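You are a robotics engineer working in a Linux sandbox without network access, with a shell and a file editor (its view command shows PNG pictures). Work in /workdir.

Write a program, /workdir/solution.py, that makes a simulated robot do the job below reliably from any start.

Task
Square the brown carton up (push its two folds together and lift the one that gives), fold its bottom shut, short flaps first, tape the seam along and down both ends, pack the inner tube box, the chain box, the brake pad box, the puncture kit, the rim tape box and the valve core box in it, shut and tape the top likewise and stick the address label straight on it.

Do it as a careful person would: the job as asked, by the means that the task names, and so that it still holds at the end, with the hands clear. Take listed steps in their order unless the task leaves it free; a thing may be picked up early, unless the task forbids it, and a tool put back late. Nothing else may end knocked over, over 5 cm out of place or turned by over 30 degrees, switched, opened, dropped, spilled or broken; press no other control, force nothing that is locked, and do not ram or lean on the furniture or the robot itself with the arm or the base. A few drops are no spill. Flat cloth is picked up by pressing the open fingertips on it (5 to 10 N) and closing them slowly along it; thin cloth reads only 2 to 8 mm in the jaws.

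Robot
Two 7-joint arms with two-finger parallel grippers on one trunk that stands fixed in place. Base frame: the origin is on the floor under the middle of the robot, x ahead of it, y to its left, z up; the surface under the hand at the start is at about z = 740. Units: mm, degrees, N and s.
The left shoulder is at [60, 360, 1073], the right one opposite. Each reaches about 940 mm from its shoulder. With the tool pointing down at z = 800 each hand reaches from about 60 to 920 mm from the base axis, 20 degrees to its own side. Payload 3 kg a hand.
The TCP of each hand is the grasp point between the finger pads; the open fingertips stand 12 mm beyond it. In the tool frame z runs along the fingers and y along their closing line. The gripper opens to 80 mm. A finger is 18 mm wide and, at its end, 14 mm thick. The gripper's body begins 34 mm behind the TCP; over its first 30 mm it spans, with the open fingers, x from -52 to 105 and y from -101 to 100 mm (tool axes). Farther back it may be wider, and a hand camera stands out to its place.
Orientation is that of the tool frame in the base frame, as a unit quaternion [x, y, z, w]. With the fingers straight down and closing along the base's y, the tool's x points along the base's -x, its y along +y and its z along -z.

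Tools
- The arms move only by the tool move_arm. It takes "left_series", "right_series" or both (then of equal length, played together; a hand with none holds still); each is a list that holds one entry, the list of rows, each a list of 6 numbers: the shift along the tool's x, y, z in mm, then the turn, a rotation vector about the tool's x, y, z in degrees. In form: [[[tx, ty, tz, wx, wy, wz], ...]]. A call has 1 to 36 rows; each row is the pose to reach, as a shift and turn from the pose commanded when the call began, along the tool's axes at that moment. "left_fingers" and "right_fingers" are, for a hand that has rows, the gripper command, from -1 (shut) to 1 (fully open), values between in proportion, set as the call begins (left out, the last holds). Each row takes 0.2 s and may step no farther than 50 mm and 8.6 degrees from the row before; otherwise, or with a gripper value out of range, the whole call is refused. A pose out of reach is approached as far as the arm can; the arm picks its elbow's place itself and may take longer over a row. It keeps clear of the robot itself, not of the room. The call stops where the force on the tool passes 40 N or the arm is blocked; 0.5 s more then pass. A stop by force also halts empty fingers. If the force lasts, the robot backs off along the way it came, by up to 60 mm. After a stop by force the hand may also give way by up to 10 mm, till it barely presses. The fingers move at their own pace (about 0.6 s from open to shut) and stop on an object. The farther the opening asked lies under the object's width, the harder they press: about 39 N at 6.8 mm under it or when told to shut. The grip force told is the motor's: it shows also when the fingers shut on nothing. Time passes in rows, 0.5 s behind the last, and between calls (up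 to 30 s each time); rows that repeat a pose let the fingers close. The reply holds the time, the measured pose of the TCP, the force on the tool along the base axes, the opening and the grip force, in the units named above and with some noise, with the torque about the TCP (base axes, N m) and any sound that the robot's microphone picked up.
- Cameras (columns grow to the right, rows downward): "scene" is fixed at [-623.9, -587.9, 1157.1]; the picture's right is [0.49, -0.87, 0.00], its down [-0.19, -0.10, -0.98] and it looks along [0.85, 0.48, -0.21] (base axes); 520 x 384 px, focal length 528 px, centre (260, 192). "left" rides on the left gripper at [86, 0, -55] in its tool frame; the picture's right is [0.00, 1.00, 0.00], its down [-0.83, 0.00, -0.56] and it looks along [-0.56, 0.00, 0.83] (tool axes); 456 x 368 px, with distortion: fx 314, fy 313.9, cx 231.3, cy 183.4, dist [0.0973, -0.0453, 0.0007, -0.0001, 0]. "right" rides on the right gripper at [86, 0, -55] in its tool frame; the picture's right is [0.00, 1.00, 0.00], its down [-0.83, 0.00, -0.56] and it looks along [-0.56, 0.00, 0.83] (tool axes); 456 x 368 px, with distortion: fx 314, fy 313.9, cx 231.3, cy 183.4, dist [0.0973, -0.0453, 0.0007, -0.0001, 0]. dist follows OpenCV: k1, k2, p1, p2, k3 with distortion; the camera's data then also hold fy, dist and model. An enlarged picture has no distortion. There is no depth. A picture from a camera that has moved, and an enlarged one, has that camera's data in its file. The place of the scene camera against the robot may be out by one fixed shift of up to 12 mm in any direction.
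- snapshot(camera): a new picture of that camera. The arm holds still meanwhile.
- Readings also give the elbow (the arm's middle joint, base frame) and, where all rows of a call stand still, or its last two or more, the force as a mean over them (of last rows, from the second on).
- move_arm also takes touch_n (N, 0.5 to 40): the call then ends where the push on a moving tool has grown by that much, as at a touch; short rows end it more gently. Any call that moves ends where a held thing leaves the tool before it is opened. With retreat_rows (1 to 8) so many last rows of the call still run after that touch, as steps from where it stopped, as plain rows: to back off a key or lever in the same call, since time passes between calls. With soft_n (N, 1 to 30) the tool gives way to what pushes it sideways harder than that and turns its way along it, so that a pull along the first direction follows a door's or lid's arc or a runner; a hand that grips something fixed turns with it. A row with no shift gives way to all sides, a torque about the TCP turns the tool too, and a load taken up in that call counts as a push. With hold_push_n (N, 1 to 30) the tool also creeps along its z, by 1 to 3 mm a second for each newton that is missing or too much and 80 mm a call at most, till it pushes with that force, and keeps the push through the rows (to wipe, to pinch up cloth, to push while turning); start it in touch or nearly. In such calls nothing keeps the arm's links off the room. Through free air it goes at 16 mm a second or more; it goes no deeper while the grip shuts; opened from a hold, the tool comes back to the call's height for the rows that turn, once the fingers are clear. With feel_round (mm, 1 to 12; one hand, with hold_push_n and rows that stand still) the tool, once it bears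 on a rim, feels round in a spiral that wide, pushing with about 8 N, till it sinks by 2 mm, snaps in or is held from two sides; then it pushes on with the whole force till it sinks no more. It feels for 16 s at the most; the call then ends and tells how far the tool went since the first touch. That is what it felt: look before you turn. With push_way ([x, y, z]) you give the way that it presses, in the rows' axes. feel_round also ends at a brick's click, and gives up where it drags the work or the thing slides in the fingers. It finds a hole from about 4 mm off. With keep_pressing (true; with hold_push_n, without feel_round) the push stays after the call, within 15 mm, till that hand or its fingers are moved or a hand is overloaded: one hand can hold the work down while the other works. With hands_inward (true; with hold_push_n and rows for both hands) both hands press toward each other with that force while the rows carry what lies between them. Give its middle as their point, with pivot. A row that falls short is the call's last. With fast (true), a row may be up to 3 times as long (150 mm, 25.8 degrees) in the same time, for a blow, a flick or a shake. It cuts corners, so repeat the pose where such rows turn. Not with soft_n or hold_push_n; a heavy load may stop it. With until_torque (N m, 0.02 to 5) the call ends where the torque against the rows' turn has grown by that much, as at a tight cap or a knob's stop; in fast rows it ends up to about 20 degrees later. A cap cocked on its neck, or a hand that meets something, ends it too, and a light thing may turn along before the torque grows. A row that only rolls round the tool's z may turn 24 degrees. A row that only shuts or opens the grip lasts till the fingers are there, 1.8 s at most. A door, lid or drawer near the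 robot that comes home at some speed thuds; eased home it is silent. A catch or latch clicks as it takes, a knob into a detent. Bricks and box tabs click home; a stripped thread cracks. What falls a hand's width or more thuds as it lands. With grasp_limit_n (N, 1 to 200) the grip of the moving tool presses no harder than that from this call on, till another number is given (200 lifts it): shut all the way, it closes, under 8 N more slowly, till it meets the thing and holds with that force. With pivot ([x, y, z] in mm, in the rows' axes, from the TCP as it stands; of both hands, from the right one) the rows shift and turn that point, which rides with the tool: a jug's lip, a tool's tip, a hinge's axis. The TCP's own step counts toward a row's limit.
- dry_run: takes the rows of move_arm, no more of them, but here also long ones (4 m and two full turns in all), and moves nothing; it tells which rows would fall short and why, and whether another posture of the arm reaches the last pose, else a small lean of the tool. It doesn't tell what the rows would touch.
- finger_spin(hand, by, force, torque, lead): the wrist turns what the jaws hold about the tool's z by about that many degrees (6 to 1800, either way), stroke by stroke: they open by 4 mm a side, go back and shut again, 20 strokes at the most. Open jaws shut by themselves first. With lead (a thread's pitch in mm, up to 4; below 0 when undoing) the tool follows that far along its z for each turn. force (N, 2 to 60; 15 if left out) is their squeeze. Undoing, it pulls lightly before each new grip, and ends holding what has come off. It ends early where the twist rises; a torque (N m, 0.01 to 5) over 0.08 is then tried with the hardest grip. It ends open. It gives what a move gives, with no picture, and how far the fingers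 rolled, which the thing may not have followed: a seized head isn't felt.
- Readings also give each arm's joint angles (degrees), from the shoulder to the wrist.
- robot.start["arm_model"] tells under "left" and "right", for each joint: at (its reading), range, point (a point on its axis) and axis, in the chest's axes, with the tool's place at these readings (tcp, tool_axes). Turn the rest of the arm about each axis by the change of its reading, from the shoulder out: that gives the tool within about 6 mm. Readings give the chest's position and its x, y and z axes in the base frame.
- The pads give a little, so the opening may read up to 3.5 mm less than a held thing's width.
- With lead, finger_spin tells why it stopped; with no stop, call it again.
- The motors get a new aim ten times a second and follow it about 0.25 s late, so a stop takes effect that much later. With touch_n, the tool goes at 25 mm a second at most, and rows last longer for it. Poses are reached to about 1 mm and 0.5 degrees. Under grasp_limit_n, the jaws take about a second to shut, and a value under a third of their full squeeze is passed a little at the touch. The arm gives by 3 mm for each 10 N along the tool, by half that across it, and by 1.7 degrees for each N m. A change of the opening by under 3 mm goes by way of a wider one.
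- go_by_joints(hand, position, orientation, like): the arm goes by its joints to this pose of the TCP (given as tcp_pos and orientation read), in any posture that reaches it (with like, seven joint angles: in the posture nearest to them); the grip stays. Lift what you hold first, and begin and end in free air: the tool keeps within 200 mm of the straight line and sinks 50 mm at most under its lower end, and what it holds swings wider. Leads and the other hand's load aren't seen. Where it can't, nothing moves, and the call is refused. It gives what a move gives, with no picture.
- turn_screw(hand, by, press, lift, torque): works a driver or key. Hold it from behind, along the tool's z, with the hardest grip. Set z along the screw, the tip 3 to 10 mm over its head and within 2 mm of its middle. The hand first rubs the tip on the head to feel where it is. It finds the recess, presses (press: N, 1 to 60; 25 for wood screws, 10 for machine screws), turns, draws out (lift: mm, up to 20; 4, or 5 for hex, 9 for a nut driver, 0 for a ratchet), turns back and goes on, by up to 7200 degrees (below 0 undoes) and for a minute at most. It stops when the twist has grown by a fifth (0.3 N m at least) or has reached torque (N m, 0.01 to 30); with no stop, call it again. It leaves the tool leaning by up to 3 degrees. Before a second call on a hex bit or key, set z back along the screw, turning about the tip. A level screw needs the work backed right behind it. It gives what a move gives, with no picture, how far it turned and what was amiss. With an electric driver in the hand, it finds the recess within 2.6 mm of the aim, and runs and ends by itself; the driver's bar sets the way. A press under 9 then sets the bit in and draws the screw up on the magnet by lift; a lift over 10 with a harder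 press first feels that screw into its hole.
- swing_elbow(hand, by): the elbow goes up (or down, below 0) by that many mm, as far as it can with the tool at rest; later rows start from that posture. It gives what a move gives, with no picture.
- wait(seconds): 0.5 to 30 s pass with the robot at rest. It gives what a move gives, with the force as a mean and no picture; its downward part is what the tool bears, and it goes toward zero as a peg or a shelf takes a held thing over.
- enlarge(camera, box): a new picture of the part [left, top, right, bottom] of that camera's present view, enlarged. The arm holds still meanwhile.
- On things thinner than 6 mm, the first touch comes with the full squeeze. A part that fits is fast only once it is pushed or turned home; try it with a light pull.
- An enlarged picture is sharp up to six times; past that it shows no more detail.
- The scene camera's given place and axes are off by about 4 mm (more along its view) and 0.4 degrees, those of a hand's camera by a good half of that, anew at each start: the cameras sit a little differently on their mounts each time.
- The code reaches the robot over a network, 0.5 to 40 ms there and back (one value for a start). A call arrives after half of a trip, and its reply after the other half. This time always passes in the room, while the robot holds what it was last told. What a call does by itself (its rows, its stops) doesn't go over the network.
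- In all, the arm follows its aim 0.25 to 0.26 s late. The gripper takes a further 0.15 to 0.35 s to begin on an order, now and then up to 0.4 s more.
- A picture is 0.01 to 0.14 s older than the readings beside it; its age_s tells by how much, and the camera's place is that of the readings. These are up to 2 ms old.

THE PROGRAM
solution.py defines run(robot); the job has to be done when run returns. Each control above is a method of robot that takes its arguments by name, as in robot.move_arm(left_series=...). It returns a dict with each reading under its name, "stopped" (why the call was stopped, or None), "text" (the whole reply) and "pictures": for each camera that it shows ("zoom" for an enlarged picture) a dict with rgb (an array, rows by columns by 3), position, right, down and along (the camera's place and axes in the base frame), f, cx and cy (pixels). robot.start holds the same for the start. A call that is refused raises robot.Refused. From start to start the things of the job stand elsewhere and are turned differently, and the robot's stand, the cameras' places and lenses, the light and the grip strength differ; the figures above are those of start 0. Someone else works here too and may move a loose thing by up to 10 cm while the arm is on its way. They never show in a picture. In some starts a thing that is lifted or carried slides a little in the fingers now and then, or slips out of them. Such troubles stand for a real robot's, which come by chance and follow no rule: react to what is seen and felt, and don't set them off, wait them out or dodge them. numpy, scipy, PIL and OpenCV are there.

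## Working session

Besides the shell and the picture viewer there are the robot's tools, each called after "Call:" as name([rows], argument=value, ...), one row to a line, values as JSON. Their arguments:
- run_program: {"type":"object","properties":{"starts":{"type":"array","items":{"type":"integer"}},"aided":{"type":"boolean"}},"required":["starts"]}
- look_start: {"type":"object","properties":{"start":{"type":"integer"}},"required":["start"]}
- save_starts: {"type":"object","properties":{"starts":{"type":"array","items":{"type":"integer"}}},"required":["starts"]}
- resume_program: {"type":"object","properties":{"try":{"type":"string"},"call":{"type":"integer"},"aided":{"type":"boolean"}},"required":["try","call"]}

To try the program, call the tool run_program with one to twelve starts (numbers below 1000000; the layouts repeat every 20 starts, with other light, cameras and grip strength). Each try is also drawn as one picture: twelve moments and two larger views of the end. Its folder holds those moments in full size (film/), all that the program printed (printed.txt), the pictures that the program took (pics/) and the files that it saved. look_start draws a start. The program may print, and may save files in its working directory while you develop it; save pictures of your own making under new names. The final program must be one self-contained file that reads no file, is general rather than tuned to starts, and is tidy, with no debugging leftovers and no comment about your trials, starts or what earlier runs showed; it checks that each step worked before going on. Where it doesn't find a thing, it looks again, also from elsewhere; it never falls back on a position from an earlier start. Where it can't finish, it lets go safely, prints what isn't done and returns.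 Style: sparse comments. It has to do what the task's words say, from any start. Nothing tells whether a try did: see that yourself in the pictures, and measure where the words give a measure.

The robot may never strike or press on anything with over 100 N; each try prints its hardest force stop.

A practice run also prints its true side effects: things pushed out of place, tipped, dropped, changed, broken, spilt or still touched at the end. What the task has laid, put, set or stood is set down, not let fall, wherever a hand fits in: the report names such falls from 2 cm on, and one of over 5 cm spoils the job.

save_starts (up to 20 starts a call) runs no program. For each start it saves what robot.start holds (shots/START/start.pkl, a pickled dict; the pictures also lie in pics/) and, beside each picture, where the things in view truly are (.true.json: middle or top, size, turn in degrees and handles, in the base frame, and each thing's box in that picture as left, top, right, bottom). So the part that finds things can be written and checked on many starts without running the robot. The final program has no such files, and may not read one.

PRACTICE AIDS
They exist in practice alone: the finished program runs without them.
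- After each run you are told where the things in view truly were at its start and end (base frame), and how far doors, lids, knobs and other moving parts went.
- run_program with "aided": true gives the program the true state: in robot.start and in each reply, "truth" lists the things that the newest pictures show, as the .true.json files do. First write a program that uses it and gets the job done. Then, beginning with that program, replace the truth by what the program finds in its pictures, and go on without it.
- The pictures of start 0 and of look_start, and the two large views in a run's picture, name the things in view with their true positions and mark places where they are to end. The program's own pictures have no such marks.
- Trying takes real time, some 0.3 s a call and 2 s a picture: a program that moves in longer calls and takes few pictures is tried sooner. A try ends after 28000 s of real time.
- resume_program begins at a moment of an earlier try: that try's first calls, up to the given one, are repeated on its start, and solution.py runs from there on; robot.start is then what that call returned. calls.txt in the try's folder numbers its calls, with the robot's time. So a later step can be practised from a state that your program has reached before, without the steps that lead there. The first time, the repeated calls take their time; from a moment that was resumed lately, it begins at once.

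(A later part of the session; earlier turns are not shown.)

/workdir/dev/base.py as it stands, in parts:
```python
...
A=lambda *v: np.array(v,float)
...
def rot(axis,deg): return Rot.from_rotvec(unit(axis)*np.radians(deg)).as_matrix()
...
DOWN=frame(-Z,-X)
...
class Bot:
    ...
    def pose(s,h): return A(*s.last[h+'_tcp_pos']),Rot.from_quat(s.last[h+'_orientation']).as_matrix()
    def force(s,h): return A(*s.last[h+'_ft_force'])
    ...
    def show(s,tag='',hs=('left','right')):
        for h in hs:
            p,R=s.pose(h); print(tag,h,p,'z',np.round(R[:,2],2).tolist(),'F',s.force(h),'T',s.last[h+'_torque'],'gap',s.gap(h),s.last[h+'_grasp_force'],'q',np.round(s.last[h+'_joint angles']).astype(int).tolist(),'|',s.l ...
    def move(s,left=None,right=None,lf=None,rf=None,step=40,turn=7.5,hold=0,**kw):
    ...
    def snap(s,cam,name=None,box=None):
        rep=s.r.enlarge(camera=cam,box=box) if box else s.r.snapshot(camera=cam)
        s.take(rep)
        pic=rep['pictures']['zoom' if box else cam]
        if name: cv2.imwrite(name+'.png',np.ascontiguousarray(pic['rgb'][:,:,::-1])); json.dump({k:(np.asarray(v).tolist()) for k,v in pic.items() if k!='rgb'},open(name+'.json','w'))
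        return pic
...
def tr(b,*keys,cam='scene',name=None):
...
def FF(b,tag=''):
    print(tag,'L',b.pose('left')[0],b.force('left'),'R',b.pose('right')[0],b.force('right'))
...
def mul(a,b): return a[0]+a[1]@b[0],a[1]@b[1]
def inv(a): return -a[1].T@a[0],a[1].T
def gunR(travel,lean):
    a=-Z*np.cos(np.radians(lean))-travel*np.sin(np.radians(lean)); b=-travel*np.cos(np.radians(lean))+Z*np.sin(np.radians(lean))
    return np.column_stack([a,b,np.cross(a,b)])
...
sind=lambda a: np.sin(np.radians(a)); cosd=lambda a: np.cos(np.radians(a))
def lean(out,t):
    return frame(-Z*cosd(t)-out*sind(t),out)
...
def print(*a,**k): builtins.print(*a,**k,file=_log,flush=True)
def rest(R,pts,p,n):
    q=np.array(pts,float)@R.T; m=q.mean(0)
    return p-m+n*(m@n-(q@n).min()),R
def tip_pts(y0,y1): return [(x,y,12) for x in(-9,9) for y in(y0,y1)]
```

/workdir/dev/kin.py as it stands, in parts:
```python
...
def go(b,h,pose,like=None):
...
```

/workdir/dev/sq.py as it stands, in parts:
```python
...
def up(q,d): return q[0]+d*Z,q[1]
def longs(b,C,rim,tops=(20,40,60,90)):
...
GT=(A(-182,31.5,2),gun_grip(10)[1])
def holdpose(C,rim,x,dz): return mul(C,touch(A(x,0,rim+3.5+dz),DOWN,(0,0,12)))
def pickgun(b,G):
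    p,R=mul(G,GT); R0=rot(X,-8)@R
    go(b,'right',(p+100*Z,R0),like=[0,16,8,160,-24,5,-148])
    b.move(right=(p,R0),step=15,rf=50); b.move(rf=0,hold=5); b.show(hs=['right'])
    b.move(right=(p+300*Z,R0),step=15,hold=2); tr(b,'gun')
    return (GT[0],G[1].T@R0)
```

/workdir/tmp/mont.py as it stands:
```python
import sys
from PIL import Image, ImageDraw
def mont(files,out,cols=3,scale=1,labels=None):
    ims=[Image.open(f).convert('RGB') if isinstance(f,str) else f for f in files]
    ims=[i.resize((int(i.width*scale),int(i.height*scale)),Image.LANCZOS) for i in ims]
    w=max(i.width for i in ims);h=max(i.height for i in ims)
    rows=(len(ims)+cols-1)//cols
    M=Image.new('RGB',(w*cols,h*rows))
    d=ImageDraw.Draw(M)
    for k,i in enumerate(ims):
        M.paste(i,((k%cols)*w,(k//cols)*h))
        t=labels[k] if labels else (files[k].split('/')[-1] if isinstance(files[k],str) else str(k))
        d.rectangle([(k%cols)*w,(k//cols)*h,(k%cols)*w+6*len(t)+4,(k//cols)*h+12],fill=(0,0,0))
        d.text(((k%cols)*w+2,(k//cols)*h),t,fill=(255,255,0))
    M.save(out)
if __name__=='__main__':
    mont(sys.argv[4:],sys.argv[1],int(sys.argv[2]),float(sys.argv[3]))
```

```bash
cd /workdir; cat dev/sq.py dev/e1.py dev/vis.py dev/kin.py dev/mk.sh tmp/p.sh tmp/v.sh; cat tmp/h.py
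```

```text
def square(b,F,over=134):
    def L(th,ph,hy,pre=0,dz=0):
        t=np.clip(th-ph-48,0,70)
        return mul(F,touch(A(-15,hy+220*cosd(ph)+3.5*sind(min(th,90))-pre,2.5+220*sind(ph)+dz),lean(Y,t),(-9,0,12)))
    def R(th,ph,hy,pre=0,dz=0):
        return mul(F,touch(A(-20,hy-150*cosd(th-ph)+pre,4.6+150*sind(th-ph)+dz),rot(X,10+ph)@DOWN,(0,-20,12)))
    b.move(left=L(2,0,-110,-6,110),right=R(2,0,-110,-6,110),lf=40,rf=40)
    b.move(left=L(2,0,-110,-6,8),right=R(2,0,-110,-6,8),step=20)
    b.move(left=L(2,0,-110,-6),right=R(2,0,-110,-6),step=4,hold=2)
    b.move(left=L(2,0,-110,7),right=R(2,0,-110,7),step=2,hold=2)
    def S(th): return th,np.interp(th,[35,60,80,100,130,160],[0,17,28,35,42,40]),np.interp(th,[0,40,100,130],[-110,-135,-190,-210]),np.interp(th,[8,20,60,90],[7,3.5,2,1])
    for ths in ((4,6,8,11,14,17,20,25,30,35),range(40,101,5),list(range(105,over,5))+[over]):
        b.move(left=[L(*S(t)) for t in ths],right=[R(*S(t)) for t in ths],step=10,hold=2); FF(b,ths[-1]); tr(b,name='a%d'%ths[-1])
    P=[(140,34,-210,1),(130,28,-212,1),(120,21,-214,1),(110,14,-216,1),(101,8,-218,1)]
    b.move(left=[L(*p) for p in P],right=[R(*p) for p in P],step=10,hold=2); FF(b); tr(b,name='b')
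    b.move(left=L(92,5,-220,-8),right=R(92,5,-220,-12,8),step=4)
    b.move(left=L(92,5,-220,-12,100),right=R(92,5,-220,-70,50)); tr(b,name='d')
def turn1(b,C,goal):
    w0=-35
    def H(s,pre,dz=0): return touch(A(0,s*(113.5-pre),38+dz),rot(Y,w0)@lean(s*Y,50),(-9,0,12))
    def both(Ts,pre,dz=0,**kw):
        return b.move(left=[mul(T,H(1,pre,dz)) for T in Ts],right=[mul(T,H(-1,pre,dz)) for T in Ts],**kw)
    both([C],-55,70,lf=50,rf=50); both([C],-50); pre=2
    for k in range(4):
        both([C],pre,step=8,hold=3); f=(b.force('left')-b.force('right'))@C[1][:,1]/2
        if f>11: break
        pre+=(13-f)/3.2
    FF(b,'sq'); tr(b,name='t0')
    end=(goal[0]+A(0,0,126.5),goal[1]@rot(Y,90))
    P0=mul(C,(A(0,0,38),np.eye(3)))[0]; P1=mul(end,(A(0,0,38),np.eye(3)))[0]
    Ts=[(C[0]+70*Z,C[1])]
    for k in np.linspace(0,1,13)[1:]:
        R=C[1]@Rot.from_rotvec(k*Rot.from_matrix(C[1].T@end[1]).as_rotvec()).as_matrix()
        p=P0+(P1-P0)*k; p[2]=P0[2]+70
        Ts.append((p-R@A(0,0,38),R))
    both(Ts,pre,step=25); FF(b,'turned'); tr(b,name='t1')
    both([(end[0]+6*Z,end[1])],pre,step=20); both([end],pre,step=3,hold=2); FF(b,'down')
    both([end],-15,step=6)
    b.move(left=(b.cmd['left'][0]+A(0,30,130),b.cmd['left'][1]),right=(b.cmd['right'][0]+A(0,-30,130),b.cmd['right'][1])); tr(b,name='t2')
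    b.show()
def up(q,d): return q[0]+d*Z,q[1]
def longs(b,C,rim,tops=(20,40,60,90)):
    def H(s,al,r=45,off=0):
        n=s*Y*cosd(al)+Z*sind(al); d=-s*Y*sind(al)+Z*cosd(al)
        return mul(C,rest(lean(s*Y,25),tip_pts(-30,30),A(0,s*75,rim)+r*d+(3.5+off)*n,n))
    b.move(left=H(1,0,150,30),right=H(-1,0,150,30),lf=60,rf=60)
    b.move(left=H(1,0,45,20),right=H(-1,0,45,20)); tr(b,name='l0')
    a0=0
    for top in tops:
        al=list(range(a0,top,10))+[top]; a0=top
        b.move(left=[H(1,a) for a in al],right=[H(-1,a) for a in al],step=8,hold=4); FF(b,top); tr(b,name='l%d'%top)
    return H
def shortH(C,rim):
    def H(s,al,r=None,off=0):
        if r is None: r=np.interp(al,[110,150],[42,33])
        n=s*Y*cosd(al)+Z*sind(al); d=-s*Y*sind(al)+Z*cosd(al)
        return mul(C,rest(rot(X,-15*s)@DOWN,tip_pts(-s*40,-s*54),A(0,s*110,rim)+r*d+(1+off)*n,n))
    return H
GT=(A(-182,31.5,2),gun_grip(10)[1])
def holdpose(C,rim,x,dz): return mul(C,touch(A(x,0,rim+3.5+dz),DOWN,(0,0,12)))
def pickgun(b,G):
    p,R=mul(G,GT); R0=rot(X,-8)@R
    go(b,'right',(p+100*Z,R0),like=[0,16,8,160,-24,5,-148])
    b.move(right=(p,R0),step=15,rf=50); b.move(rf=0,hold=5); b.show(hs=['right'])
    b.move(right=(p+300*Z,R0),step=15,hold=2); tr(b,'gun')
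    return (GT[0],G[1].T@R0)
def run(robot):
    b=Bot(robot)
    C=(A(398.5,18,740),np.eye(3))
    G=(A(76.75,0,240),lean(Y,0))
    b.move(left=up(mul(C,G),60),right=(A(400,-250,1100),lean(-Y,0)),lf=40)
    b.move(left=mul(C,G),step=20); b.move(lf=0,hold=4)
    D=(A(430,20,740),rot(Z,90))
    Ts=[(C[0]+(D[0]-C[0])*k+1*Z,rot(Z,90*k)) for k in np.linspace(0,1,14)]
    b.move(left=[mul(T,G) for T in Ts]+[mul(D,G)],hold=2); b.move(lf=40,hold=3); tr(b,name='y')
    b.move(left=up(mul(D,G),70))
    D=(D[0],np.eye(3))
    H=longs(b,D,177,(30,60,88))
    al=range(80,29,-10)
    b.move(left=[H(1,a) for a in al],right=[H(-1,a) for a in al],step=10); tr(b,name='m')
    b.move(left=up(H(1,30,45,20),100),right=up(H(-1,30,45,60),100))
    b.move(right=(A(450,-300,1050),DOWN),rf=50)
    b.move(left=holdpose(D,177,-20,80),lf=64)
    for dz in (20,0,-4,-7):
        b.move(left=holdpose(D,177,-20,dz),step=8,hold=3); FF(b,dz); tr(b,name='h')
def cam_axes(pic): return A(*pic['position']),np.column_stack([pic['right'],pic['down'],pic['along']])
def intrinsics(pic):
    return np.array([[pic['f'],0,pic['cx']],[0,pic.get('fy',pic['f']),pic['cy']],[0,0,1.]]),np.array(pic.get('dist',[0]*5),float)
def project(pic,P):
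    c,R=cam_axes(pic); K,D=intrinsics(pic)
    Q=(np.asarray(P,float).reshape(-1,3)-c)@R
    n=Q[:,:2]/np.maximum(Q[:,2:],1e-3); r2=np.minimum((n**2).sum(1,keepdims=True),1.3)
    x,y=n[:,:1],n[:,1:]
    n=n*(1+D[0]*r2+D[1]*r2**2+D[4]*r2**3)+np.hstack([2*D[2]*x*y+D[3]*(r2+2*x*x),D[2]*(r2+2*y*y)+2*D[3]*x*y])*(r2<1.3)
    return (n*[K[0,0],K[1,1]]+K[:2,2]).reshape(np.shape(P)[:-1]+(2,))
def rays(pic,uv):
    c,R=cam_axes(pic); K,D=intrinsics(pic)
    n=cv2.undistortPoints(np.asarray(uv,float).reshape(-1,1,2),K,D).reshape(-1,2)
    d=np.c_[n,np.ones(len(n))]@R.T
    return c,d/np.linalg.norm(d,axis=1,keepdims=True)
def on_plane(pic,uv,p0,n=Z):
    c,d=rays(pic,uv)
    if np.isscalar(p0): p0=A(0,0,p0)
    return c+d*(((p0-c)@n)/(d@n))[:,None]
def ortho(pic,origin,u,v,nu,nv,res=1.):
    a,b=np.meshgrid(np.arange(nu)*res,np.arange(nv)*res)
    uv=project(pic,origin+a[...,None]*u+b[...,None]*v).astype(np.float32)
    return cv2.remap(np.ascontiguousarray(pic['rgb']),uv[...,0],uv[...,1],cv2.INTER_LINEAR)
def skew(a): return np.array([[0,-a[2],a[1]],[a[2],0,-a[0]],[-a[1],a[0],0]])
class Arm:
    def __init__(s,start,h):
        m=start['arm_model'][h]; c=A(*start['chest position'])
        s.at=A(*m['at']); s.lo,s.hi=np.array(m['range']).T
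        s.pt=np.array(m['point'])+c; s.ax=np.array([unit(a) for a in m['axis']])
        s.K=[skew(a) for a in s.ax]; s.K2=[k@k for k in s.K]
        s.tcp=A(*m['tcp'])+c; T=np.array(m['tool_axes']); s.R=frame(T[2],T[0])
    def fk(s,q):
        R=np.eye(3); t=np.zeros(3); P=[]; W=[]
        for i,a in enumerate(np.radians(q-s.at)):
            P.append(R@s.pt[i]+t); W.append(R@s.ax[i])
            R=R@(np.eye(3)+np.sin(a)*s.K[i]+(1-np.cos(a))*s.K2[i]); t=P[-1]-R@s.pt[i]
        return R@s.tcp+t,R@s.R,np.array(P),np.array(W)
    def ik(s,pose,q,n=60,pull=.15):
        q=np.array(q,float); mid=(s.lo+s.hi)/2; half=(s.hi-s.lo)/2
        for k in range(n):
            p,R,P,W=s.fk(q)
            e=np.r_[(pose[0]-p)/300,Rot.from_matrix(pose[1]@R.T).as_rotvec()]
            J=np.vstack([np.cross(W,p-P).T/300,W.T])
            Ji=J.T@np.linalg.inv(J@J.T+1e-3*np.eye(6))
            u=(q-mid)/half
            g=-pull*(u**5+A(0,0,.5,0,0,0,0)*u)*(k<n-8)
            d=Ji@e+g-Ji@(J@g)
            d*=min(1,.35/np.abs(d).max())
            q=np.clip(q+np.degrees(d),s.lo+1,s.hi-1)
            if np.abs(d).max()<2e-3 and np.abs(e).max()<3e-3: break
        return q,np.linalg.norm(e)*300
    def margin(s,q): return min((q-s.lo).min(),(s.hi-q).min())
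    def solve(s,pose):
        d=pose[0]-pose[1][:,2]*207-s.pt[0]; az=np.degrees(np.arctan2(d[1],d[0]))*s.ax[0][2]
        out=[]
        for q5 in (0,-90,90):
            for q7 in (-150,-45,60):
                q,e=s.ik(pose,A(az,0,0,110,q5,60,q7))
                if e<3 and not any(np.abs(q-o).max()<15 for o in out): out.append(q)
        return sorted(out,key=lambda q:-s.margin(q))
def go(b,h,pose,like=None):
    import pickle
    arm=Arm(b.r.start if 'arm_model' in b.r.start else pickle.load(open('/workdir/shots/2/start.pkl','rb')),h)
    if like is None: q=arm.solve(pose)[0]
    else: q=arm.ik(pose,A(*like))[0]
    rep=b.take(b.r.go_by_joints(hand=h,position=[float(v) for v in pose[0]],orientation=[float(v) for v in Rot.from_matrix(pose[1]).as_quat()],like=[float(v) for v in q]))
    b.cmd[h]=pose if not rep['stopped'] else b.pose(h)
    if rep['stopped']: print('GO',rep['stopped'])
    return rep
#!/bin/bash
cd /workdir; cat dev/base.py dev/vis.py dev/kin.py "$@" | sed 's/^def run(robot)/def run0(robot)/' > solution.py
cat >> solution.py <<'Q'
def run(robot):
    try: run0(robot)
    except Abort: print('aborted')
Q
#!/bin/bash
d=$(ls -d /workdir/runs/*/ | sort | tail -1); cut -c1-${1:-220} $d/log.txt
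#!/bin/bash
# usage: v.sh cols scale pattern...   (latest run)
d=$(ls -d /workdir/runs/*/ | sort | tail -1); c=$1; s=$2; shift 2; cd $d; f=""; for p in "$@"; do f="$f $(ls -v $p.png)"; done; python3 /workdir/tmp/mont.py /workdir/tmp/m.png $c $s $f
import sys; sys.path.insert(0,'/workdir/tmp')
exec(open('/workdir/dev/base.py').read().split('import builtins')[0]); exec(open('/workdir/dev/vis.py').read())
from mont import mont
from PIL import Image
def load(p):
    d=json.load(open(p+'.json')); d['rgb']=np.array(Image.open(p+'.png').convert('RGB')); return d
def tri(obs):
    M=np.zeros((3,3));r=np.zeros(3)
    for pic,uv in obs:
        c,d=rays(pic,[uv]); d=d[0]; P=np.eye(3)-np.outer(d,d); M+=P; r+=P@c
    return np.linalg.solve(M,r)
def grid(img,x0,y0,res,step=20):
    img=img.copy(); h,w=img.shape[:2]
    for x in range(int(np.ceil(x0/step))*step,int(x0+w*res),step):
        u=int((x-x0)/res); cv2.line(img,(u,0),(u,h),(0,255,255),1); cv2.putText(img,str(x),(u+2,10),0,.35,(255,255,0))
    for y in range(int(np.ceil(y0/step))*step,int(y0+h*res),step):
        u=int((y-y0)/res); cv2.line(img,(0,u),(w,u),(0,255,255),1); cv2.putText(img,str(y),(2,u-2),0,.35,(255,255,0))
    return img
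exec(open('/workdir/dev/kin.py').read())
import pickle
ST=lambda i: pickle.load(open(f'/workdir/shots/{i}/start.pkl','rb'))
ARM={h:Arm(ST(2),h) for h in('left','right')}
def sol(h,pose,tag='',n=3): print(tag,[(np.round(q).astype(int).tolist(),int(ARM[h].margin(q))) for q in ARM[h].solve(pose)[:n]])
def az(a): return A(np.cos(np.radians(a)),np.sin(np.radians(a)),0)
```

```bash
cd /workdir; ls start0/pics runs/028_start2 runs/028_start2/pics | head -80; cat shots/2/pics/*scene*.true.json | head -c 6000; ls shots/2 shots/2/pics
```

```text
runs/028_start2:
calls.txt
film
film.png
h.json
h.png
l0.json
l0.png
l30.json
l30.png
l60.json
l60.png
l88.json
l88.png
log.txt
m.json
m.png
pics
printed.txt
solution.py
y.json
y.png

runs/028_start2/pics:
098_scene.json
098_scene.png
105_scene.json
105_scene.png
109_scene.json
109_scene.png
111_scene.json
111_scene.png
113_scene.json
113_scene.png
115_scene.json
115_scene.png
117_scene.json
117_scene.png
123_scene.json
123_scene.png
125_scene.json
125_scene.png
127_scene.json
127_scene.png
129_scene.json
129_scene.png

start0/pics:
000_left.json
000_left.png
000_right.json
000_right.png
000_scene.json
000_scene.png
{"time_s": 0.0, "things": [{"name": "brown carton", "centre": [423.0, 100.0, 742.0], "size": [220.0, 101.0, 4.0], "yaw": -90.0, "tilt": 0, "foot_top_z": [740.0, 743.0], "box": [216, 216, 272, 227]}, {"name": "inner tube box", "centre": [420.0, 412.0, 761.0], "size": [115.0, 50.0, 42.0], "yaw": 117.0, "tilt": 0, "foot_top_z": [740.0, 782.0], "box": [185, 259, 234, 345]}, {"name": "brown carton inside", "top": [378.0, 100.0, 818.0], "size": [208.0, 138.0], "yaw": -90.0}, {"name": "chain box", "centre": [314.0, 415.0, 754.0], "size": [95.0, 55.0, 28.0], "yaw": 84.0, "tilt": 0, "foot_top_z": [740.0, 768.0], "box": [251, 282, 309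, 357]}, {"name": "brake pad box", "centre": [600.0, 31.0, 755.0], "size": [78.0, 36.0, 30.0], "yaw": -131.0, "tilt": 0, "foot_top_z": [740.0, 770.0], "box": [164, 140, 205, 169]}, {"name": "puncture kit", "centre": [638.0, 167.0, 751.0], "size": [75.0, 40.0, 22.0], "yaw": -103.0, "tilt": 0, "foot_top_z": [740.0, 762.0], "box": [121, 174, 161, 205]}, {"name": "rim tape box", "centre": [671.0, 353.0, 752.0], "size": [50.0, 50.0, 24.0], "yaw": 77.0, "tilt": 0, "foot_top_z": [740.0, 764.0], "box": [50, 231, 98, 269]}, {"name": "valve core box", "centre": [512.0, 381.0, 752.0], "size": [50.0, 34.0, 24.0], "yaw": -127.0, "tilt": 0, "foot_top_z": [740.0, 764.0], "box": [137, 259, 179, 297]}, {"name": "address label", "centre": [423.0, -410.0, 815.0], "size": [76.0, 114.0, 0.0], "yaw": -90.0, "tilt": 0, "foot_top_z": [814.0, 816.0], "box": [279, 56, 323, 69]}, {"name": "brown carton back top flap", "centre": [512.0, -50.0, 751.0], "handles": [[542.0, -50.0, 751.0]], "moves": "turns", "axis": [0.0, 1.0, 0.0], "pivot": [474.0, -50.0, 751.0], "now": 0.0, "shut_open": [90.0, 0.0], "box": [203, 131, 257, 169]}, {"name": "brown carton back wall", "centre": [423.0, -50.0, 751.0], "moves": "turns", "axis": [-1.0, 0.0, 0.0], "pivot": [423.0, -160.0, 749.0], "now": 178.0, "shut_open": [90.0, 0.0], "box": [241, 122, 304, 177]}, {"name": "brown carton back bottom flap", "centre": [334.0, -50.0, 751.0], "handles": [[304.0, -85.0, 751.0]], "moves": "turns", "axis": [0.0, -1.0, 0.0], "pivot": [372.0, -50.0, 751.0], "now": 0.0, "shut_open": [90.0, 0.0], "box": [287, 127, 335, 181]}, {"name": "brown carton front top flap", "centre": [512.0, 100.0, 742.0], "handles": [[542.0, 100.0, 742.0]], "moves": "turns", "axis": [0.0, -1.0, 0.0], "pivot": [474.0, 100.0, 742.0], "now": 0.0, "shut_open": [90.0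, 0.0], "box": [178, 166, 226, 218]}, {"name": "red tape gun", "centre": [452.0, -254.0, 769.0], "size": [307.0, 125.0, 58.0], "yaw": 0.0, "tilt": 0, "foot_top_z": [740.0, 798.0], "handles": [[358.0, -272.0, 769.0]], "box": [263, 84, 340, 118]}, {"name": "brown carton left top flap", "centre": [508.0, 135.0, 748.0], "handles": [[538.0, 135.0, 748.0]], "moves": "turns", "axis": [0.0, 1.0, -0.03], "pivot": [470.0, 135.0, 748.0], "now": 0.0, "shut_open": [90.0, 0.0], "box": [179, 166, 239, 216]}, {"name": "brown carton left wall", "centre": [423.0, 135.0, 748.0], "moves": "turns", "axis": [-1.0, 0.0, 0.0], "pivot": [423.0, 60.0, 749.0], "now": 2.0, "shut_open": [90.0, 0.0], "box": [218, 170, 285, 225]}]}shots/2:
pics
start.pkl

shots/2/pics:
000_left.json
000_left.png
000_left.true.json
000_right.json
000_right.png
000_right.true.json
000_scene.json
000_scene.png
000_scene.true.json
```

View /workdir/start0/pics/000_scene.png

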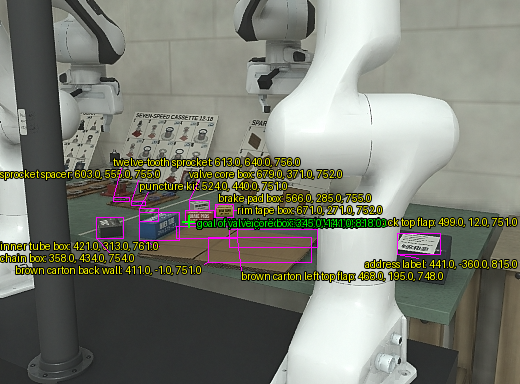

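View /workdir/runs/028_start2/film.png

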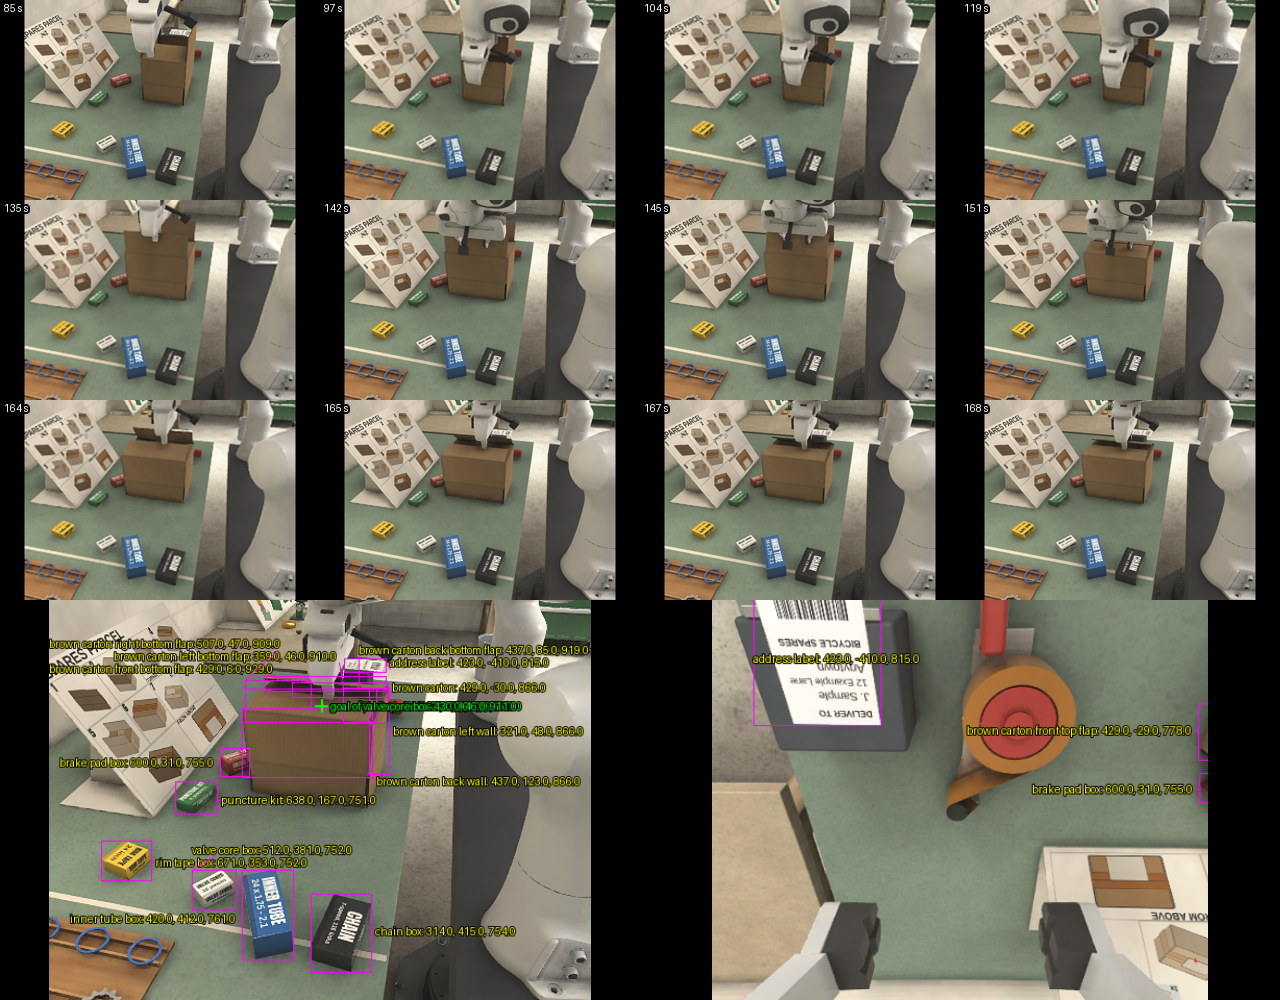

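```bash
cd /workdir; cat runs/028_start2/log.txt | cut -c1-220; tail -32 runs/028_start2/calls.txt | cut -c1-150; cat runs/028_start2/printed.txt | head; ls pics | head -50
```

```text
    C[427.0, -55.0, 866.0] y0.0 t90 bbf=0.1 btf=0.7 bw=92.6 fbf=0 lbf=94.6 ltf=-0 lw=87.4 rbf=96.7 rw=87.4
    C[427.0, -55.0, 866.0] y0.0 t90 bbf=0.1 btf=0.7 bw=92.6 fbf=0 lbf=94.6 ltf=-0 lw=87.4 rbf=96.7 rw=87.4
30 L [430.4  89.1 973.3] [ 0.6  7.2 -0.4] R [431.4 -46.4 971.9] [-0.8 -8.5 -0.5]
    bbf=28.6 btf=0.7 bw=92.2 fbf=25.2 lbf=94.6 ltf=-0 lw=87.8 rbf=96.7 rtf=-0 rw=87.8
60 L [430.5  65.5 957.9] [-0.3  6.   3.3] R [431.3 -23.2 955.1] [-2.4 -5.7  3.4]
    bbf=57.6 btf=0.7 bw=92.6 fbf=55.5 lbf=94.6 ltf=-0 lw=87.4 rbf=96.6 rw=87.4
88 L [430.8  57.2 940.4] [0.  3.5 4.6] R [432.5 -14.4 939.3] [-2.1 -4.6  7.7]
    bbf=81.2 btf=1.2 bw=92.5 fbf=80.2 lbf=94.5 lw=87.5 rbf=96.6 rw=87.5
    bbf=41.3 btf=0.8 bw=92.6 fbf=40.6 lbf=94.5 ltf=-0 lw=87.4 rbf=96.6 rtf=-0 rw=87.4
20 L [410.8  21.2 956.5] [-0.2 -1.9  3. ] R [ 450.  -297.9 1051.9] [ 0.8 -0.3  0.8]
    C[429.0, -31.0, 870.0] y-1.0 t92 bbf=71.1 bw=92.6 fbf=40.6 lbf=94.5 lw=87.4 rbf=96.6 rw=87.4
0 L [410.8  19.8 940.7] [-0.5 -2.2 12.4] R [ 449.9 -297.9 1051.9] [0.1 0.  0. ]
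    C[429.0, -28.0, 866.0] y-1.0 t90 bbf=82.4 bw=92.6 fbf=56.1 lbf=94.5 lw=87.4 rbf=96.5 rw=87.4
-4 L [411.1  19.1 937.8] [-1.7 -1.1 15.3] R [ 449.8 -297.9 1052. ] [-0.6  0.   0.4]
    C[429.0, -29.0, 866.0] y-1.0 t90 bbf=84.9 bw=92.6 fbf=65 lbf=94.5 lw=87.4 rbf=96.5 rw=87.4
-7 L [411.   18.9 935.7] [-2.4 -1.2 16. ] R [ 449.8 -297.9 1052. ] [ 0.2  0.2 -0.2]
    C[429.0, -30.0, 866.0] y-1.0 t90 bbf=86.5 bw=92.6 fbf=71.6 lbf=94.5 lw=87.4 rbf=96.5 rw=87.4
75 122.7 s snapshot
76 124.4 s move_arm
77 124.4 s snapshot
78 127.6 s move_arm
79 128.9 s move_arm
80 130.8 s move_arm
81 134.7 s move_arm
82 136.6 s move_arm
83 136.6 s snapshot
84 137.6 s move_arm
85 140.7 s move_arm
86 141.8 s move_arm
87 141.8 s snapshot
88 145.0 s move_arm
89 145.0 s snapshot
90 147.8 s move_arm
91 147.8 s snapshot
92 151.3 s move_arm
93 151.3 s snapshot
94 153.1 s move_arm
95 153.1 s snapshot
96 154.6 s move_arm
97 157.7 s move_arm
98 160.8 s move_arm
99 163.5 s move_arm
100 163.5 s snapshot
101 165.3 s move_arm
102 165.3 s snapshot
103 166.6 s move_arm
104 166.7 s snapshot
105 168.0 s move_arm
106 168.0 s snapshot
```

```bash
cd /workdir; for d in runs/00[2-9]* runs/01[0-2]*; do echo $d: $(ls $d | grep png | tr '\n' ' '); done
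```

```text
runs/002_start1:
runs/003_start2: a0.png a1.png b0.png c0.png c1.png d0.png d1.png film.png
runs/004_start2: a0.png a1.png a2.png a3.png a4.png a5.png a6.png a7.png a8.png a9.png c0.png c1.png c2.png c3.png film.png
runs/005_start2: c0.png c1.png c2.png c3.png c4.png c5.png film.png
runs/006_start2: film.png s12.png s16.png s20.png s30.png s4.png s40.png s50.png s60.png s8.png
runs/007_start2: a0.png film.png s0.png
runs/008_start2: a0.png film.png s0.png
runs/009_start2: a0.png film.png s0.png
runs/010_start2: a0.png a1.png a2.png film.png
runs/011_start2: a0.png a1_405.png a1_455.png film.png s0.png
runs/012_start2: a120.png a70.png a90.png b120.png b70.png b90.png film.png
```

```bash
cd /workdir/runs; python3 ../tmp/mont.py ../tmp/m.png 4 0.75 004_start2/a[0-9].png 005_start2/c[0-5].png
```

```text
(no output)
```

View /workdir/tmp/m.png

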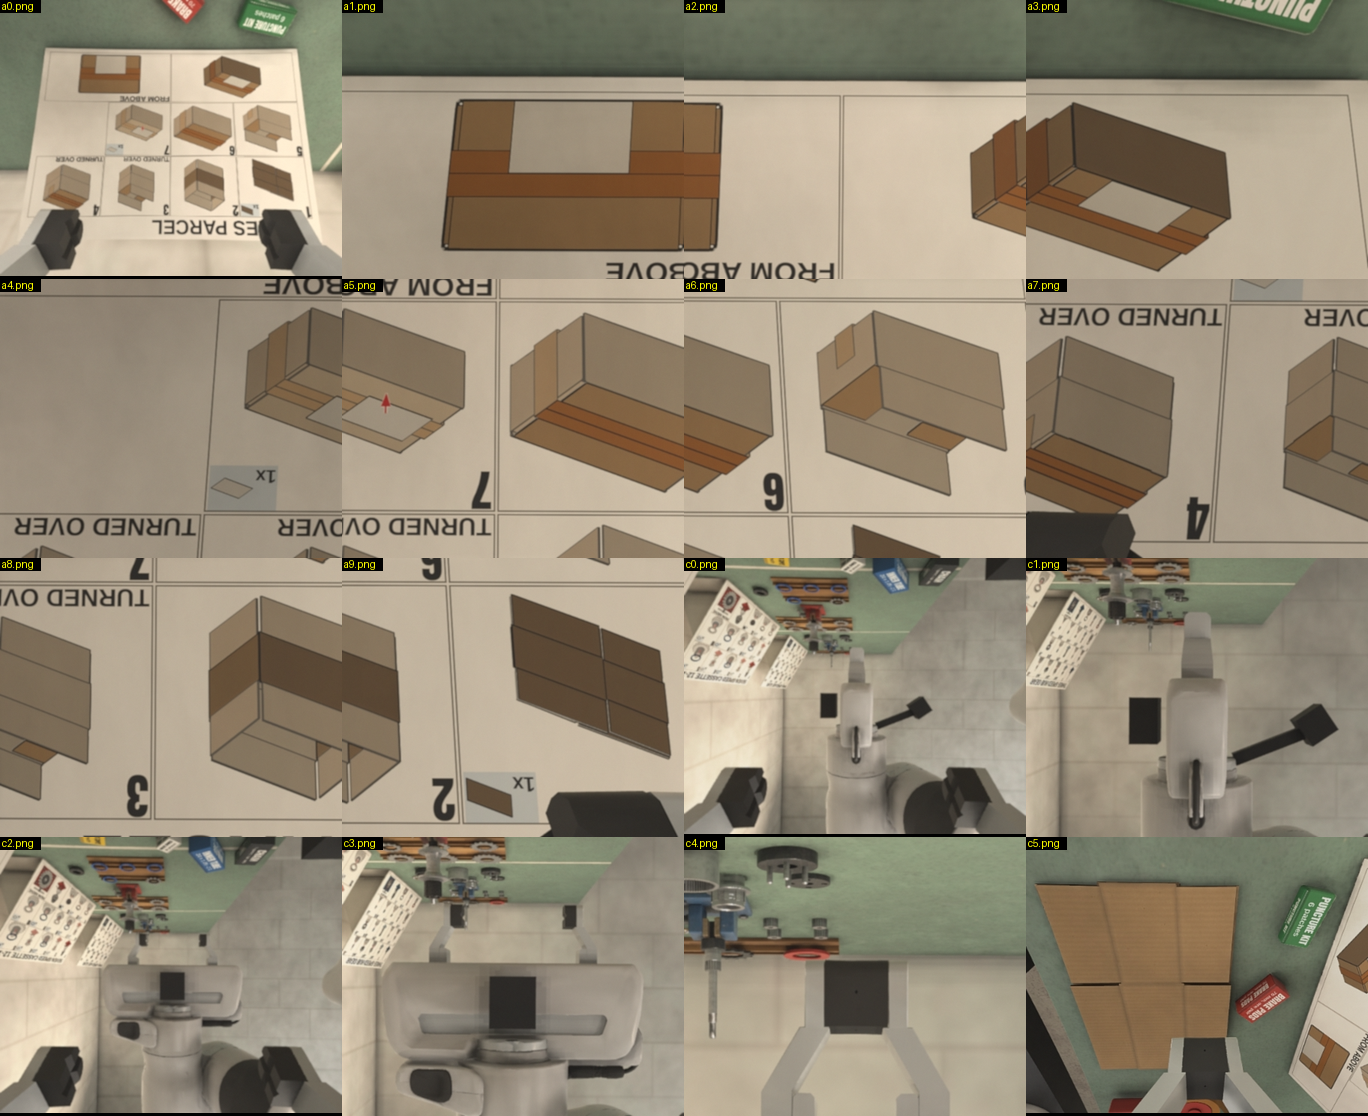

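```bash
cd /workdir/runs; python3 ../tmp/mont.py ../tmp/m.png 3 0.95 003_start2/a1.png 003_start2/b0.png 003_start2/c0.png 003_start2/c1.png 003_start2/d0.png 003_start2/d1.png 010_start2/a1.png 012_start2/a90.png 012_start2/b90.png
```

```text
(no output)
```

View /workdir/tmp/m.png

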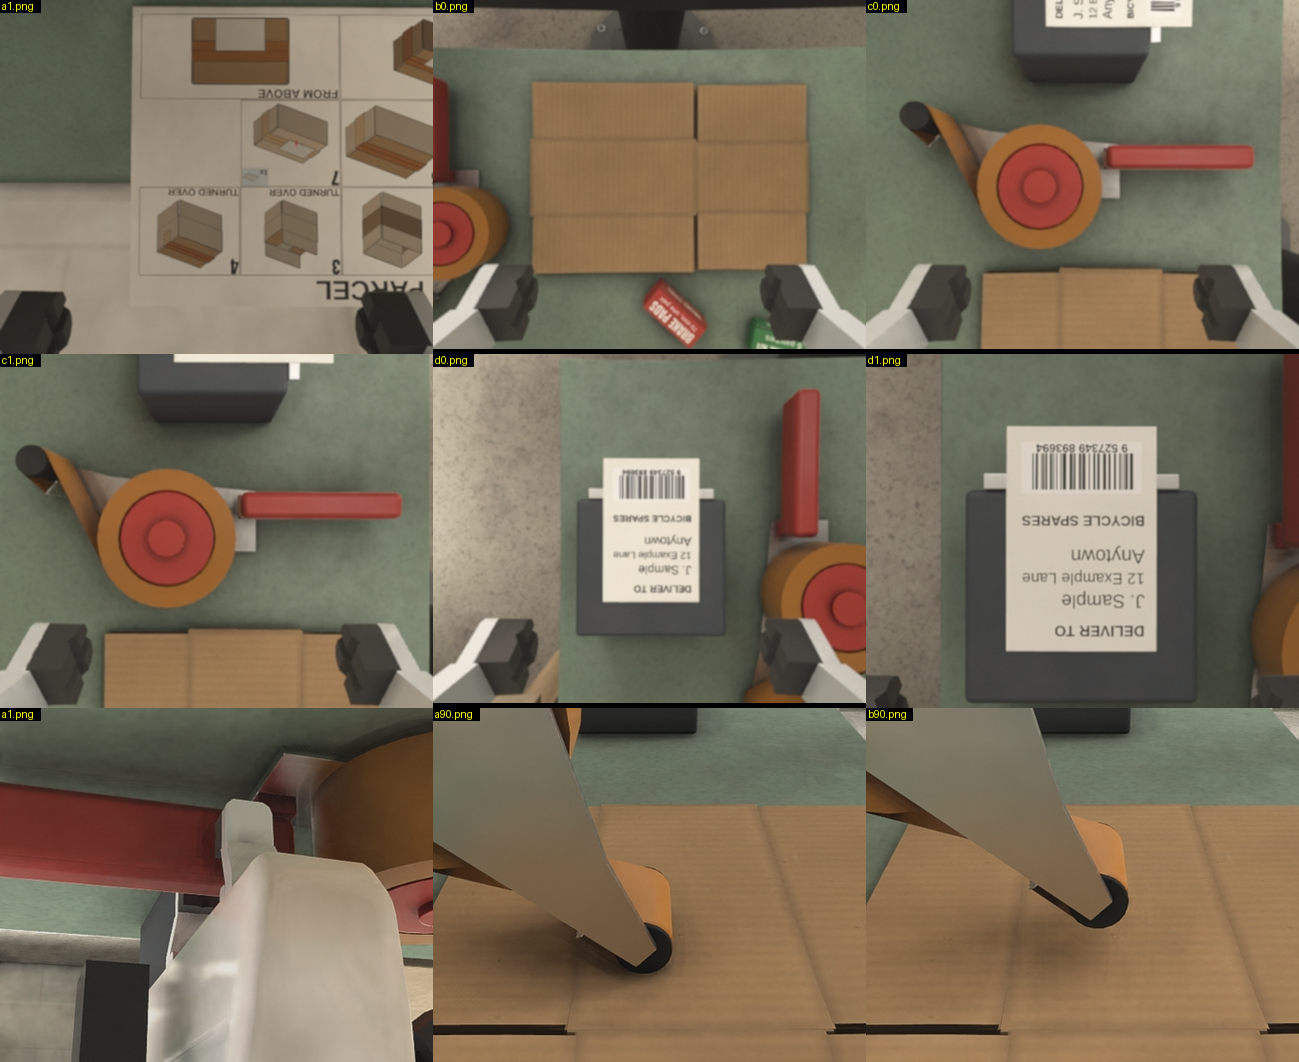

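```bash
cd /workdir; cat >> dev/sq.py <<'E'
def holdflaps(b,C,rim,x,a0=44):
    r=(75+3.5*cosd(a0)-40)/sind(a0)
    b.move(left=holdpose(C,rim,x,80),lf=80)
    for al in (a0,54,65,77,90):
        y=75-r*sind(al)+3.5*cosd(al); h=r*cosd(al)+3.5*sind(al)-3.5
        b.move(left=holdpose(C,rim,x,h-1.5*(al>a0)),lf=2*y); FF(b,al); tr(b,name='h%d'%al)
    for dz in (-4,-6):
        b.move(left=holdpose(C,rim,x,dz),hold=2); FF(b,dz); tr(b,name='h')
E
cat > dev/e1.py <<'E'
def run(robot):
    b=Bot(robot)
    D=(A(430,21.5,740),np.eye(3))
    H=longs.__globals__['longH'](D,177)
    b.cmd['left']=b.pose('left'); b.cmd['right']=b.pose('right')
    for off in (-3,-6):
        b.move(left=H(1,90,45,off),right=H(-1,90,45,off),hold=3); FF(b); tr(b)
    al=range(80,29,-10)
    b.move(left=[H(1,a) for a in al],right=[H(-1,a) for a in al],step=10); tr(b,name='m')
    b.move(left=up(H(1,30,45,20),100),right=up(H(-1,30,45,60),100))
    b.move(right=(A(450,-300,1050),DOWN),rf=50)
    holdflaps(b,D,177,-50)
    G=(A(592,-302,770),np.eye(3))
    gt=pickgun(b,G)
    go(b,'right',mul((A(620,-100,1000),gunR(-X,0)),gt),like=[24,15,4,136,114,66,-175]); b.show(); tr(b,'gun',name='g')
E
cat >> dev/sq.py <<'E'
def longH(C,rim):
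    def H(s,al,r=45,off=0):
        n=s*Y*cosd(al)+Z*sind(al); d=-s*Y*sind(al)+Z*cosd(al)
        return mul(C,rest(lean(s*Y,25),tip_pts(-30,30),A(0,s*75,rim)+r*d+(3.5+off)*n,n))
    return H
E
dev/mk.sh dev/sq.py dev/e1.py
```

```text
(no output)
```

Call:
resume_program(try="028_start2", call=92, aided=true)

```text
start 2: the program ran to its end; ended at 189 s after 30 calls; force stops 0; side effects: spares carton back bottom is still touched; spares carton front bottom is still touched; tape gun is still touched; picture: runs/029_start2/film.png
truly, at the start (base frame, mm): brown carton middle [423.0, 100.0, 742.0], turned -90.0 degrees; inner tube box middle [420.0, 412.0, 761.0], turned 117.0 degrees; brown carton inside top [378.0, 100.0, 818.0], turned -90.0 degrees; chain box middle [314.0, 415.0, 754.0], turned 84.0 degrees; brake pad box middle [600.0, 31.0, 755.0], turned -131.0 degrees; puncture kit middle [638.0, 167.0, 751.0], turned -103.0 degrees; rim tape box middle [671.0, 353.0, 752.0], turned 77.0 degrees; valve core box middle [512.0, 381.0, 752.0], turned -127.0 degrees; address label middle [423.0, -410.0, 815.0], turned -90.0 degrees; brown carton back top flap middle [512.0, -50.0, 751.0], turned to 0.0 degrees (shut 90.0, open 0.0); brown carton back wall middle [423.0, -50.0, 751.0], turned to 178.0 degrees (shut 90.0, open 0.0); brown carton back bottom flap middle [334.0, -50.0, 751.0], turned to 0.0 degrees (shut 90.0, open 0.0); brown carton front top flap middle [512.0, 100.0, 742.0], turned to 0.0 degrees (shut 90.0, open 0.0); red tape gun middle [452.0, -254.0, 769.0], turned 0.0 degrees; brown carton left top flap middle [508.0, 135.0, 748.0], turned to 0.0 degrees (shut 90.0, open 0.0); brown carton left wall middle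 [423.0, 135.0, 748.0], turned to 2.0 degrees (shut 90.0, open 0.0)
truly, at the end (base frame, mm): inner tube box middle [420.0, 412.0, 761.0], turned 117.0 degrees; brown carton inside top [427.0, 23.0, 911.0], turned 0.0 degrees; chain box middle [314.0, 415.0, 754.0], turned 84.0 degrees; brake pad box middle [600.0, 31.0, 755.0], turned -131.0 degrees; puncture kit middle [638.0, 167.0, 751.0], turned -103.0 degrees; rim tape box middle [671.0, 353.0, 752.0], turned 77.0 degrees; valve core box middle [512.0, 381.0, 752.0], turned -127.0 degrees; address label middle [423.0, -410.0, 815.0], turned -90.0 degrees; brown carton left bottom flap middle [356.0, 22.0, 910.0], turned to 94.5 degrees (shut 90.0, open 0.0); brown carton front bottom flap middle [427.0, -15.0, 917.0], turned to 90.3 degrees (shut 90.0, open 0.0); red tape gun middle [669.0, -98.0, 1140.0], turned 49.0 degrees; brown carton back bottom flap middle [434.0, 62.0, 917.0], turned to 90.5 degrees (shut 90.0, open 0.0); brown carton left wall middle [318.0, 24.0, 866.0], turned to 87.4 degrees (shut 90.0, open 0.0); brown carton back wall middle [434.0, 100.0, 866.0], turned to 92.6 degrees (shut 90.0, open 0.0); brown carton right bottom flap middle [504.0, 25.0, 909.0], turned to 96.6 degrees (shut 90.0, open 0.0); brown carton left top flap middle [318.0, 24.0, 781.0], turned to -0.0 degrees (shut 90.0, open 0.0)
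truly, parts that move: brown carton back top flap turns from 90 (shut) to 0 (open) degrees: 0 at the start, 0 to 1.1 on the way, 1.1 at the end; brown carton back wall turns from 90 (shut) to 0 (open) degrees: 178 at the start, 91.1 to 178 on the way, 92.6 at the end; brown carton back bottom flap turns from 90 (shut) to 0 (open) degrees: 0 at the start, -0.1 to 90.5 on the way, 90.5 at the end; brown carton front top flap turns from 90 (shut) to 0 (open) degrees: 0 at the start, 0 to 0 on the way, 0 at the end; brown carton left top flap turns from 90 (shut) to 0 (open) degrees: 0 at the start, 0 to 0 on the way, -0 at the end; brown carton left wall turns from 90 (shut) to 0 (open) degrees: 2 at the start, 2 to 88.9 on the way, 87.4 at the end; brown carton left bottom flap turns from 90 (shut) to 0 (open) degrees: 94.7 at the start, 94.5 to 94.7 on the way, 94.5 at the end; brown carton right bottom flap turns from 90 (shut) to 0 (open) degrees: 96.8 at the start, 96.6 to 96.8 on the way, 96.6 at the end
```

```bash
cd /workdir; tmp/p.sh; tmp/v.sh 3 0.8 h54 h77 h g
```

```text
 L [431.1  55.6 933. ] [-2.5  3.3 11.4] R [431.3 -14.3 933.4] [ 3.2 -4.2 10.3]
    bbf=90.5 btf=0.8 bw=92.6 fbf=90.4 lbf=94.5 lw=87.4 rbf=96.6 rw=87.4
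 L [431.1  55.6 932.8] [-4.2  3.5 21.5] R [431.3 -14.2 933.2] [ 3.1 -3.1 19.7]
    bbf=90.5 btf=0.9 bw=92.6 fbf=90.4 lbf=94.5 lw=87.4 rbf=96.6 rw=87.4
    bbf=49 btf=1.1 bw=92.6 fbf=48.9 lbf=94.5 lw=87.4 rbf=96.6 rw=87.4
44 L [378.6  21.8 969.1] [-0.4  0.3  0.5] R [ 446.7 -300.6 1046.9] [-0.9 -0.4 -0.3]
    bbf=49 bw=92.6 fbf=48.9 lbf=94.5 ltf=-0 lw=87.4 rbf=96.6 rw=87.4
54 L [380.   21.9 961.6] [0.9 0.1 1.5] R [ 446.9 -300.8 1046.7] [0.2 0.7 0.3]
    bbf=56.8 bw=92.6 fbf=53.2 lbf=94.5 ltf=-0 lw=87.4 rbf=96.6 rw=87.4
65 L [380.1  21.6 953.9] [ 0.4 -0.6  4.9] R [ 446.9 -300.8 1046.8] [-0.3  0.1  0.3]
    C[427.0, -52.0, 866.0] y0.0 t90 bbf=66.7 bw=92.6 fbf=63.5 lbf=94.5 ltf=-0 lw=87.4 rbf=96.6
77 L [379.6  20.4 944.3] [-0.9  0.1  7.5] R [ 446.8 -300.9 1046.8] [-0.1  0.4 -0.9]
    C[427.0, -52.0, 866.0] y0.0 t90 bbf=77.1 bw=92.6 fbf=75 lbf=94.5 ltf=-0 lw=87.4 rbf=96.6
90 L [379.8  20.4 932.7] [-1.   0.3  7.7] R [ 446.8 -300.8 1046.8] [-0.1  0.   0.1]
    bbf=88.6 bw=92.6 fbf=87.8 lbf=94.5 ltf=-0 lw=87.4 rbf=96.6 rw=87.4
-4 L [379.7  20.6 930.7] [2.1 0.3 9.2] R [ 446.9 -300.8 1046.8] [0.4 0.9 0.4]
    bbf=90.5 bw=92.6 fbf=90 lbf=94.5 ltf=-0 lw=87.4 rbf=96.6 rw=87.4
-6 L [379.8  19.4 930.7] [-0.2  0.7 12.9] R [ 446.8 -300.8 1046.8] [-0.2 -0.4  0. ]
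    bbf=90.5 bw=92.6 fbf=90.2 lbf=94.5 ltf=-0 lw=87.4 rbf=96.6 rw=87.4
 right [ 409.7 -270.   773.5] z [0.18, -0.12, -0.98] F [0.  1.4 4.8] T [0.3, 0.0, 0.02] gap 22.7 39.3 q [14, 17, -9, 153, -86, 6, -89] | None
    bbf=90.5 bw=92.6 fbf=90.3 lbf=94.5 ltf=-0 lw=87.4 rbf=96.6 red tape gun[451.0, -253.0, 1068.0] y0.0 t8
 left [379.8  19.2 930.6] z [0.01, -0.01, -1.0] F [ 0.6 -0.3 13.4] T [0.13, -0.01, 0.0] gap 41.8 0.4 q [56, -1, -9, 143, 0, 37, 47] | None
 right [ 651.5 -101.4 1182. ] z [-0.13, 0.98, -0.17] F [ 0.2  0.4 -4.1] T [-0.02, 0.08, -0.04] gap 21.9 39.0 q [11, 15, -6, 101, 81, 89, -117] | None
    bbf=90.5 bw=92.6 fbf=90.3 lbf=94.5 ltf=-0 lw=87.4 rbf=96.6 red tape gun[669.0, -98.0, 1140.0] y49.0 t90
```

```bash
cd /workdir; cat > dev/e1.py <<'E'
def run(robot):
    b=Bot(robot)
    D=(A(430.5,24,740),np.eye(3))
    gt=(GT[0],rot(X,-8)@GT[1])
    def Gp(x,z,ln): return mul(mul(D,(A(x,0,z),gunR(-X,ln))),gt)
    b.cmd['left']=holdpose(D,177,-50,-6); b.cmd['left']=(b.pose('left')[0]-A(0,0,4),DOWN)
    b.move(left=up(b.cmd['left'],-3),hold=2); FF(b)
    b.move(right=[Gp(150,230,0),Gp(145,125,0)],hold=2); FF(b); b.show()
    f0=b.force('right')
    b.move(right=Gp(115,125,0),touch_n=4,step=5); FF(b); tr(b,'gun',name='a')
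    x=mul(inv(D),mul(b.cmd['right'],inv(gt)))[0][0]; print('x',x)
    b.move(right=Gp(x-3,125,0),hold=3); FF(b); tr(b,'gun')
    b.move(right=Gp(x-3,150,0),step=5,hold=2); FF(b); tr(b,'gun')
    b.move(right=Gp(x-3,178,0),step=5,hold=2); FF(b); tr(b,'gun',name='b')
    b.move(right=[Gp(x-12+9*cosd(a),180.5+10*sind(a),0) for a in range(0,91,15)],step=5,hold=2); FF(b); tr(b,'gun',name='c')
    b.move(right=Gp(75,190.5,0),step=5,hold=2); FF(b); tr(b,'gun',name='d')
    b.snap('scene','z',[180,0,400,165])
E
dev/mk.sh dev/sq.py dev/e1.py
```

```text
(no output)
```

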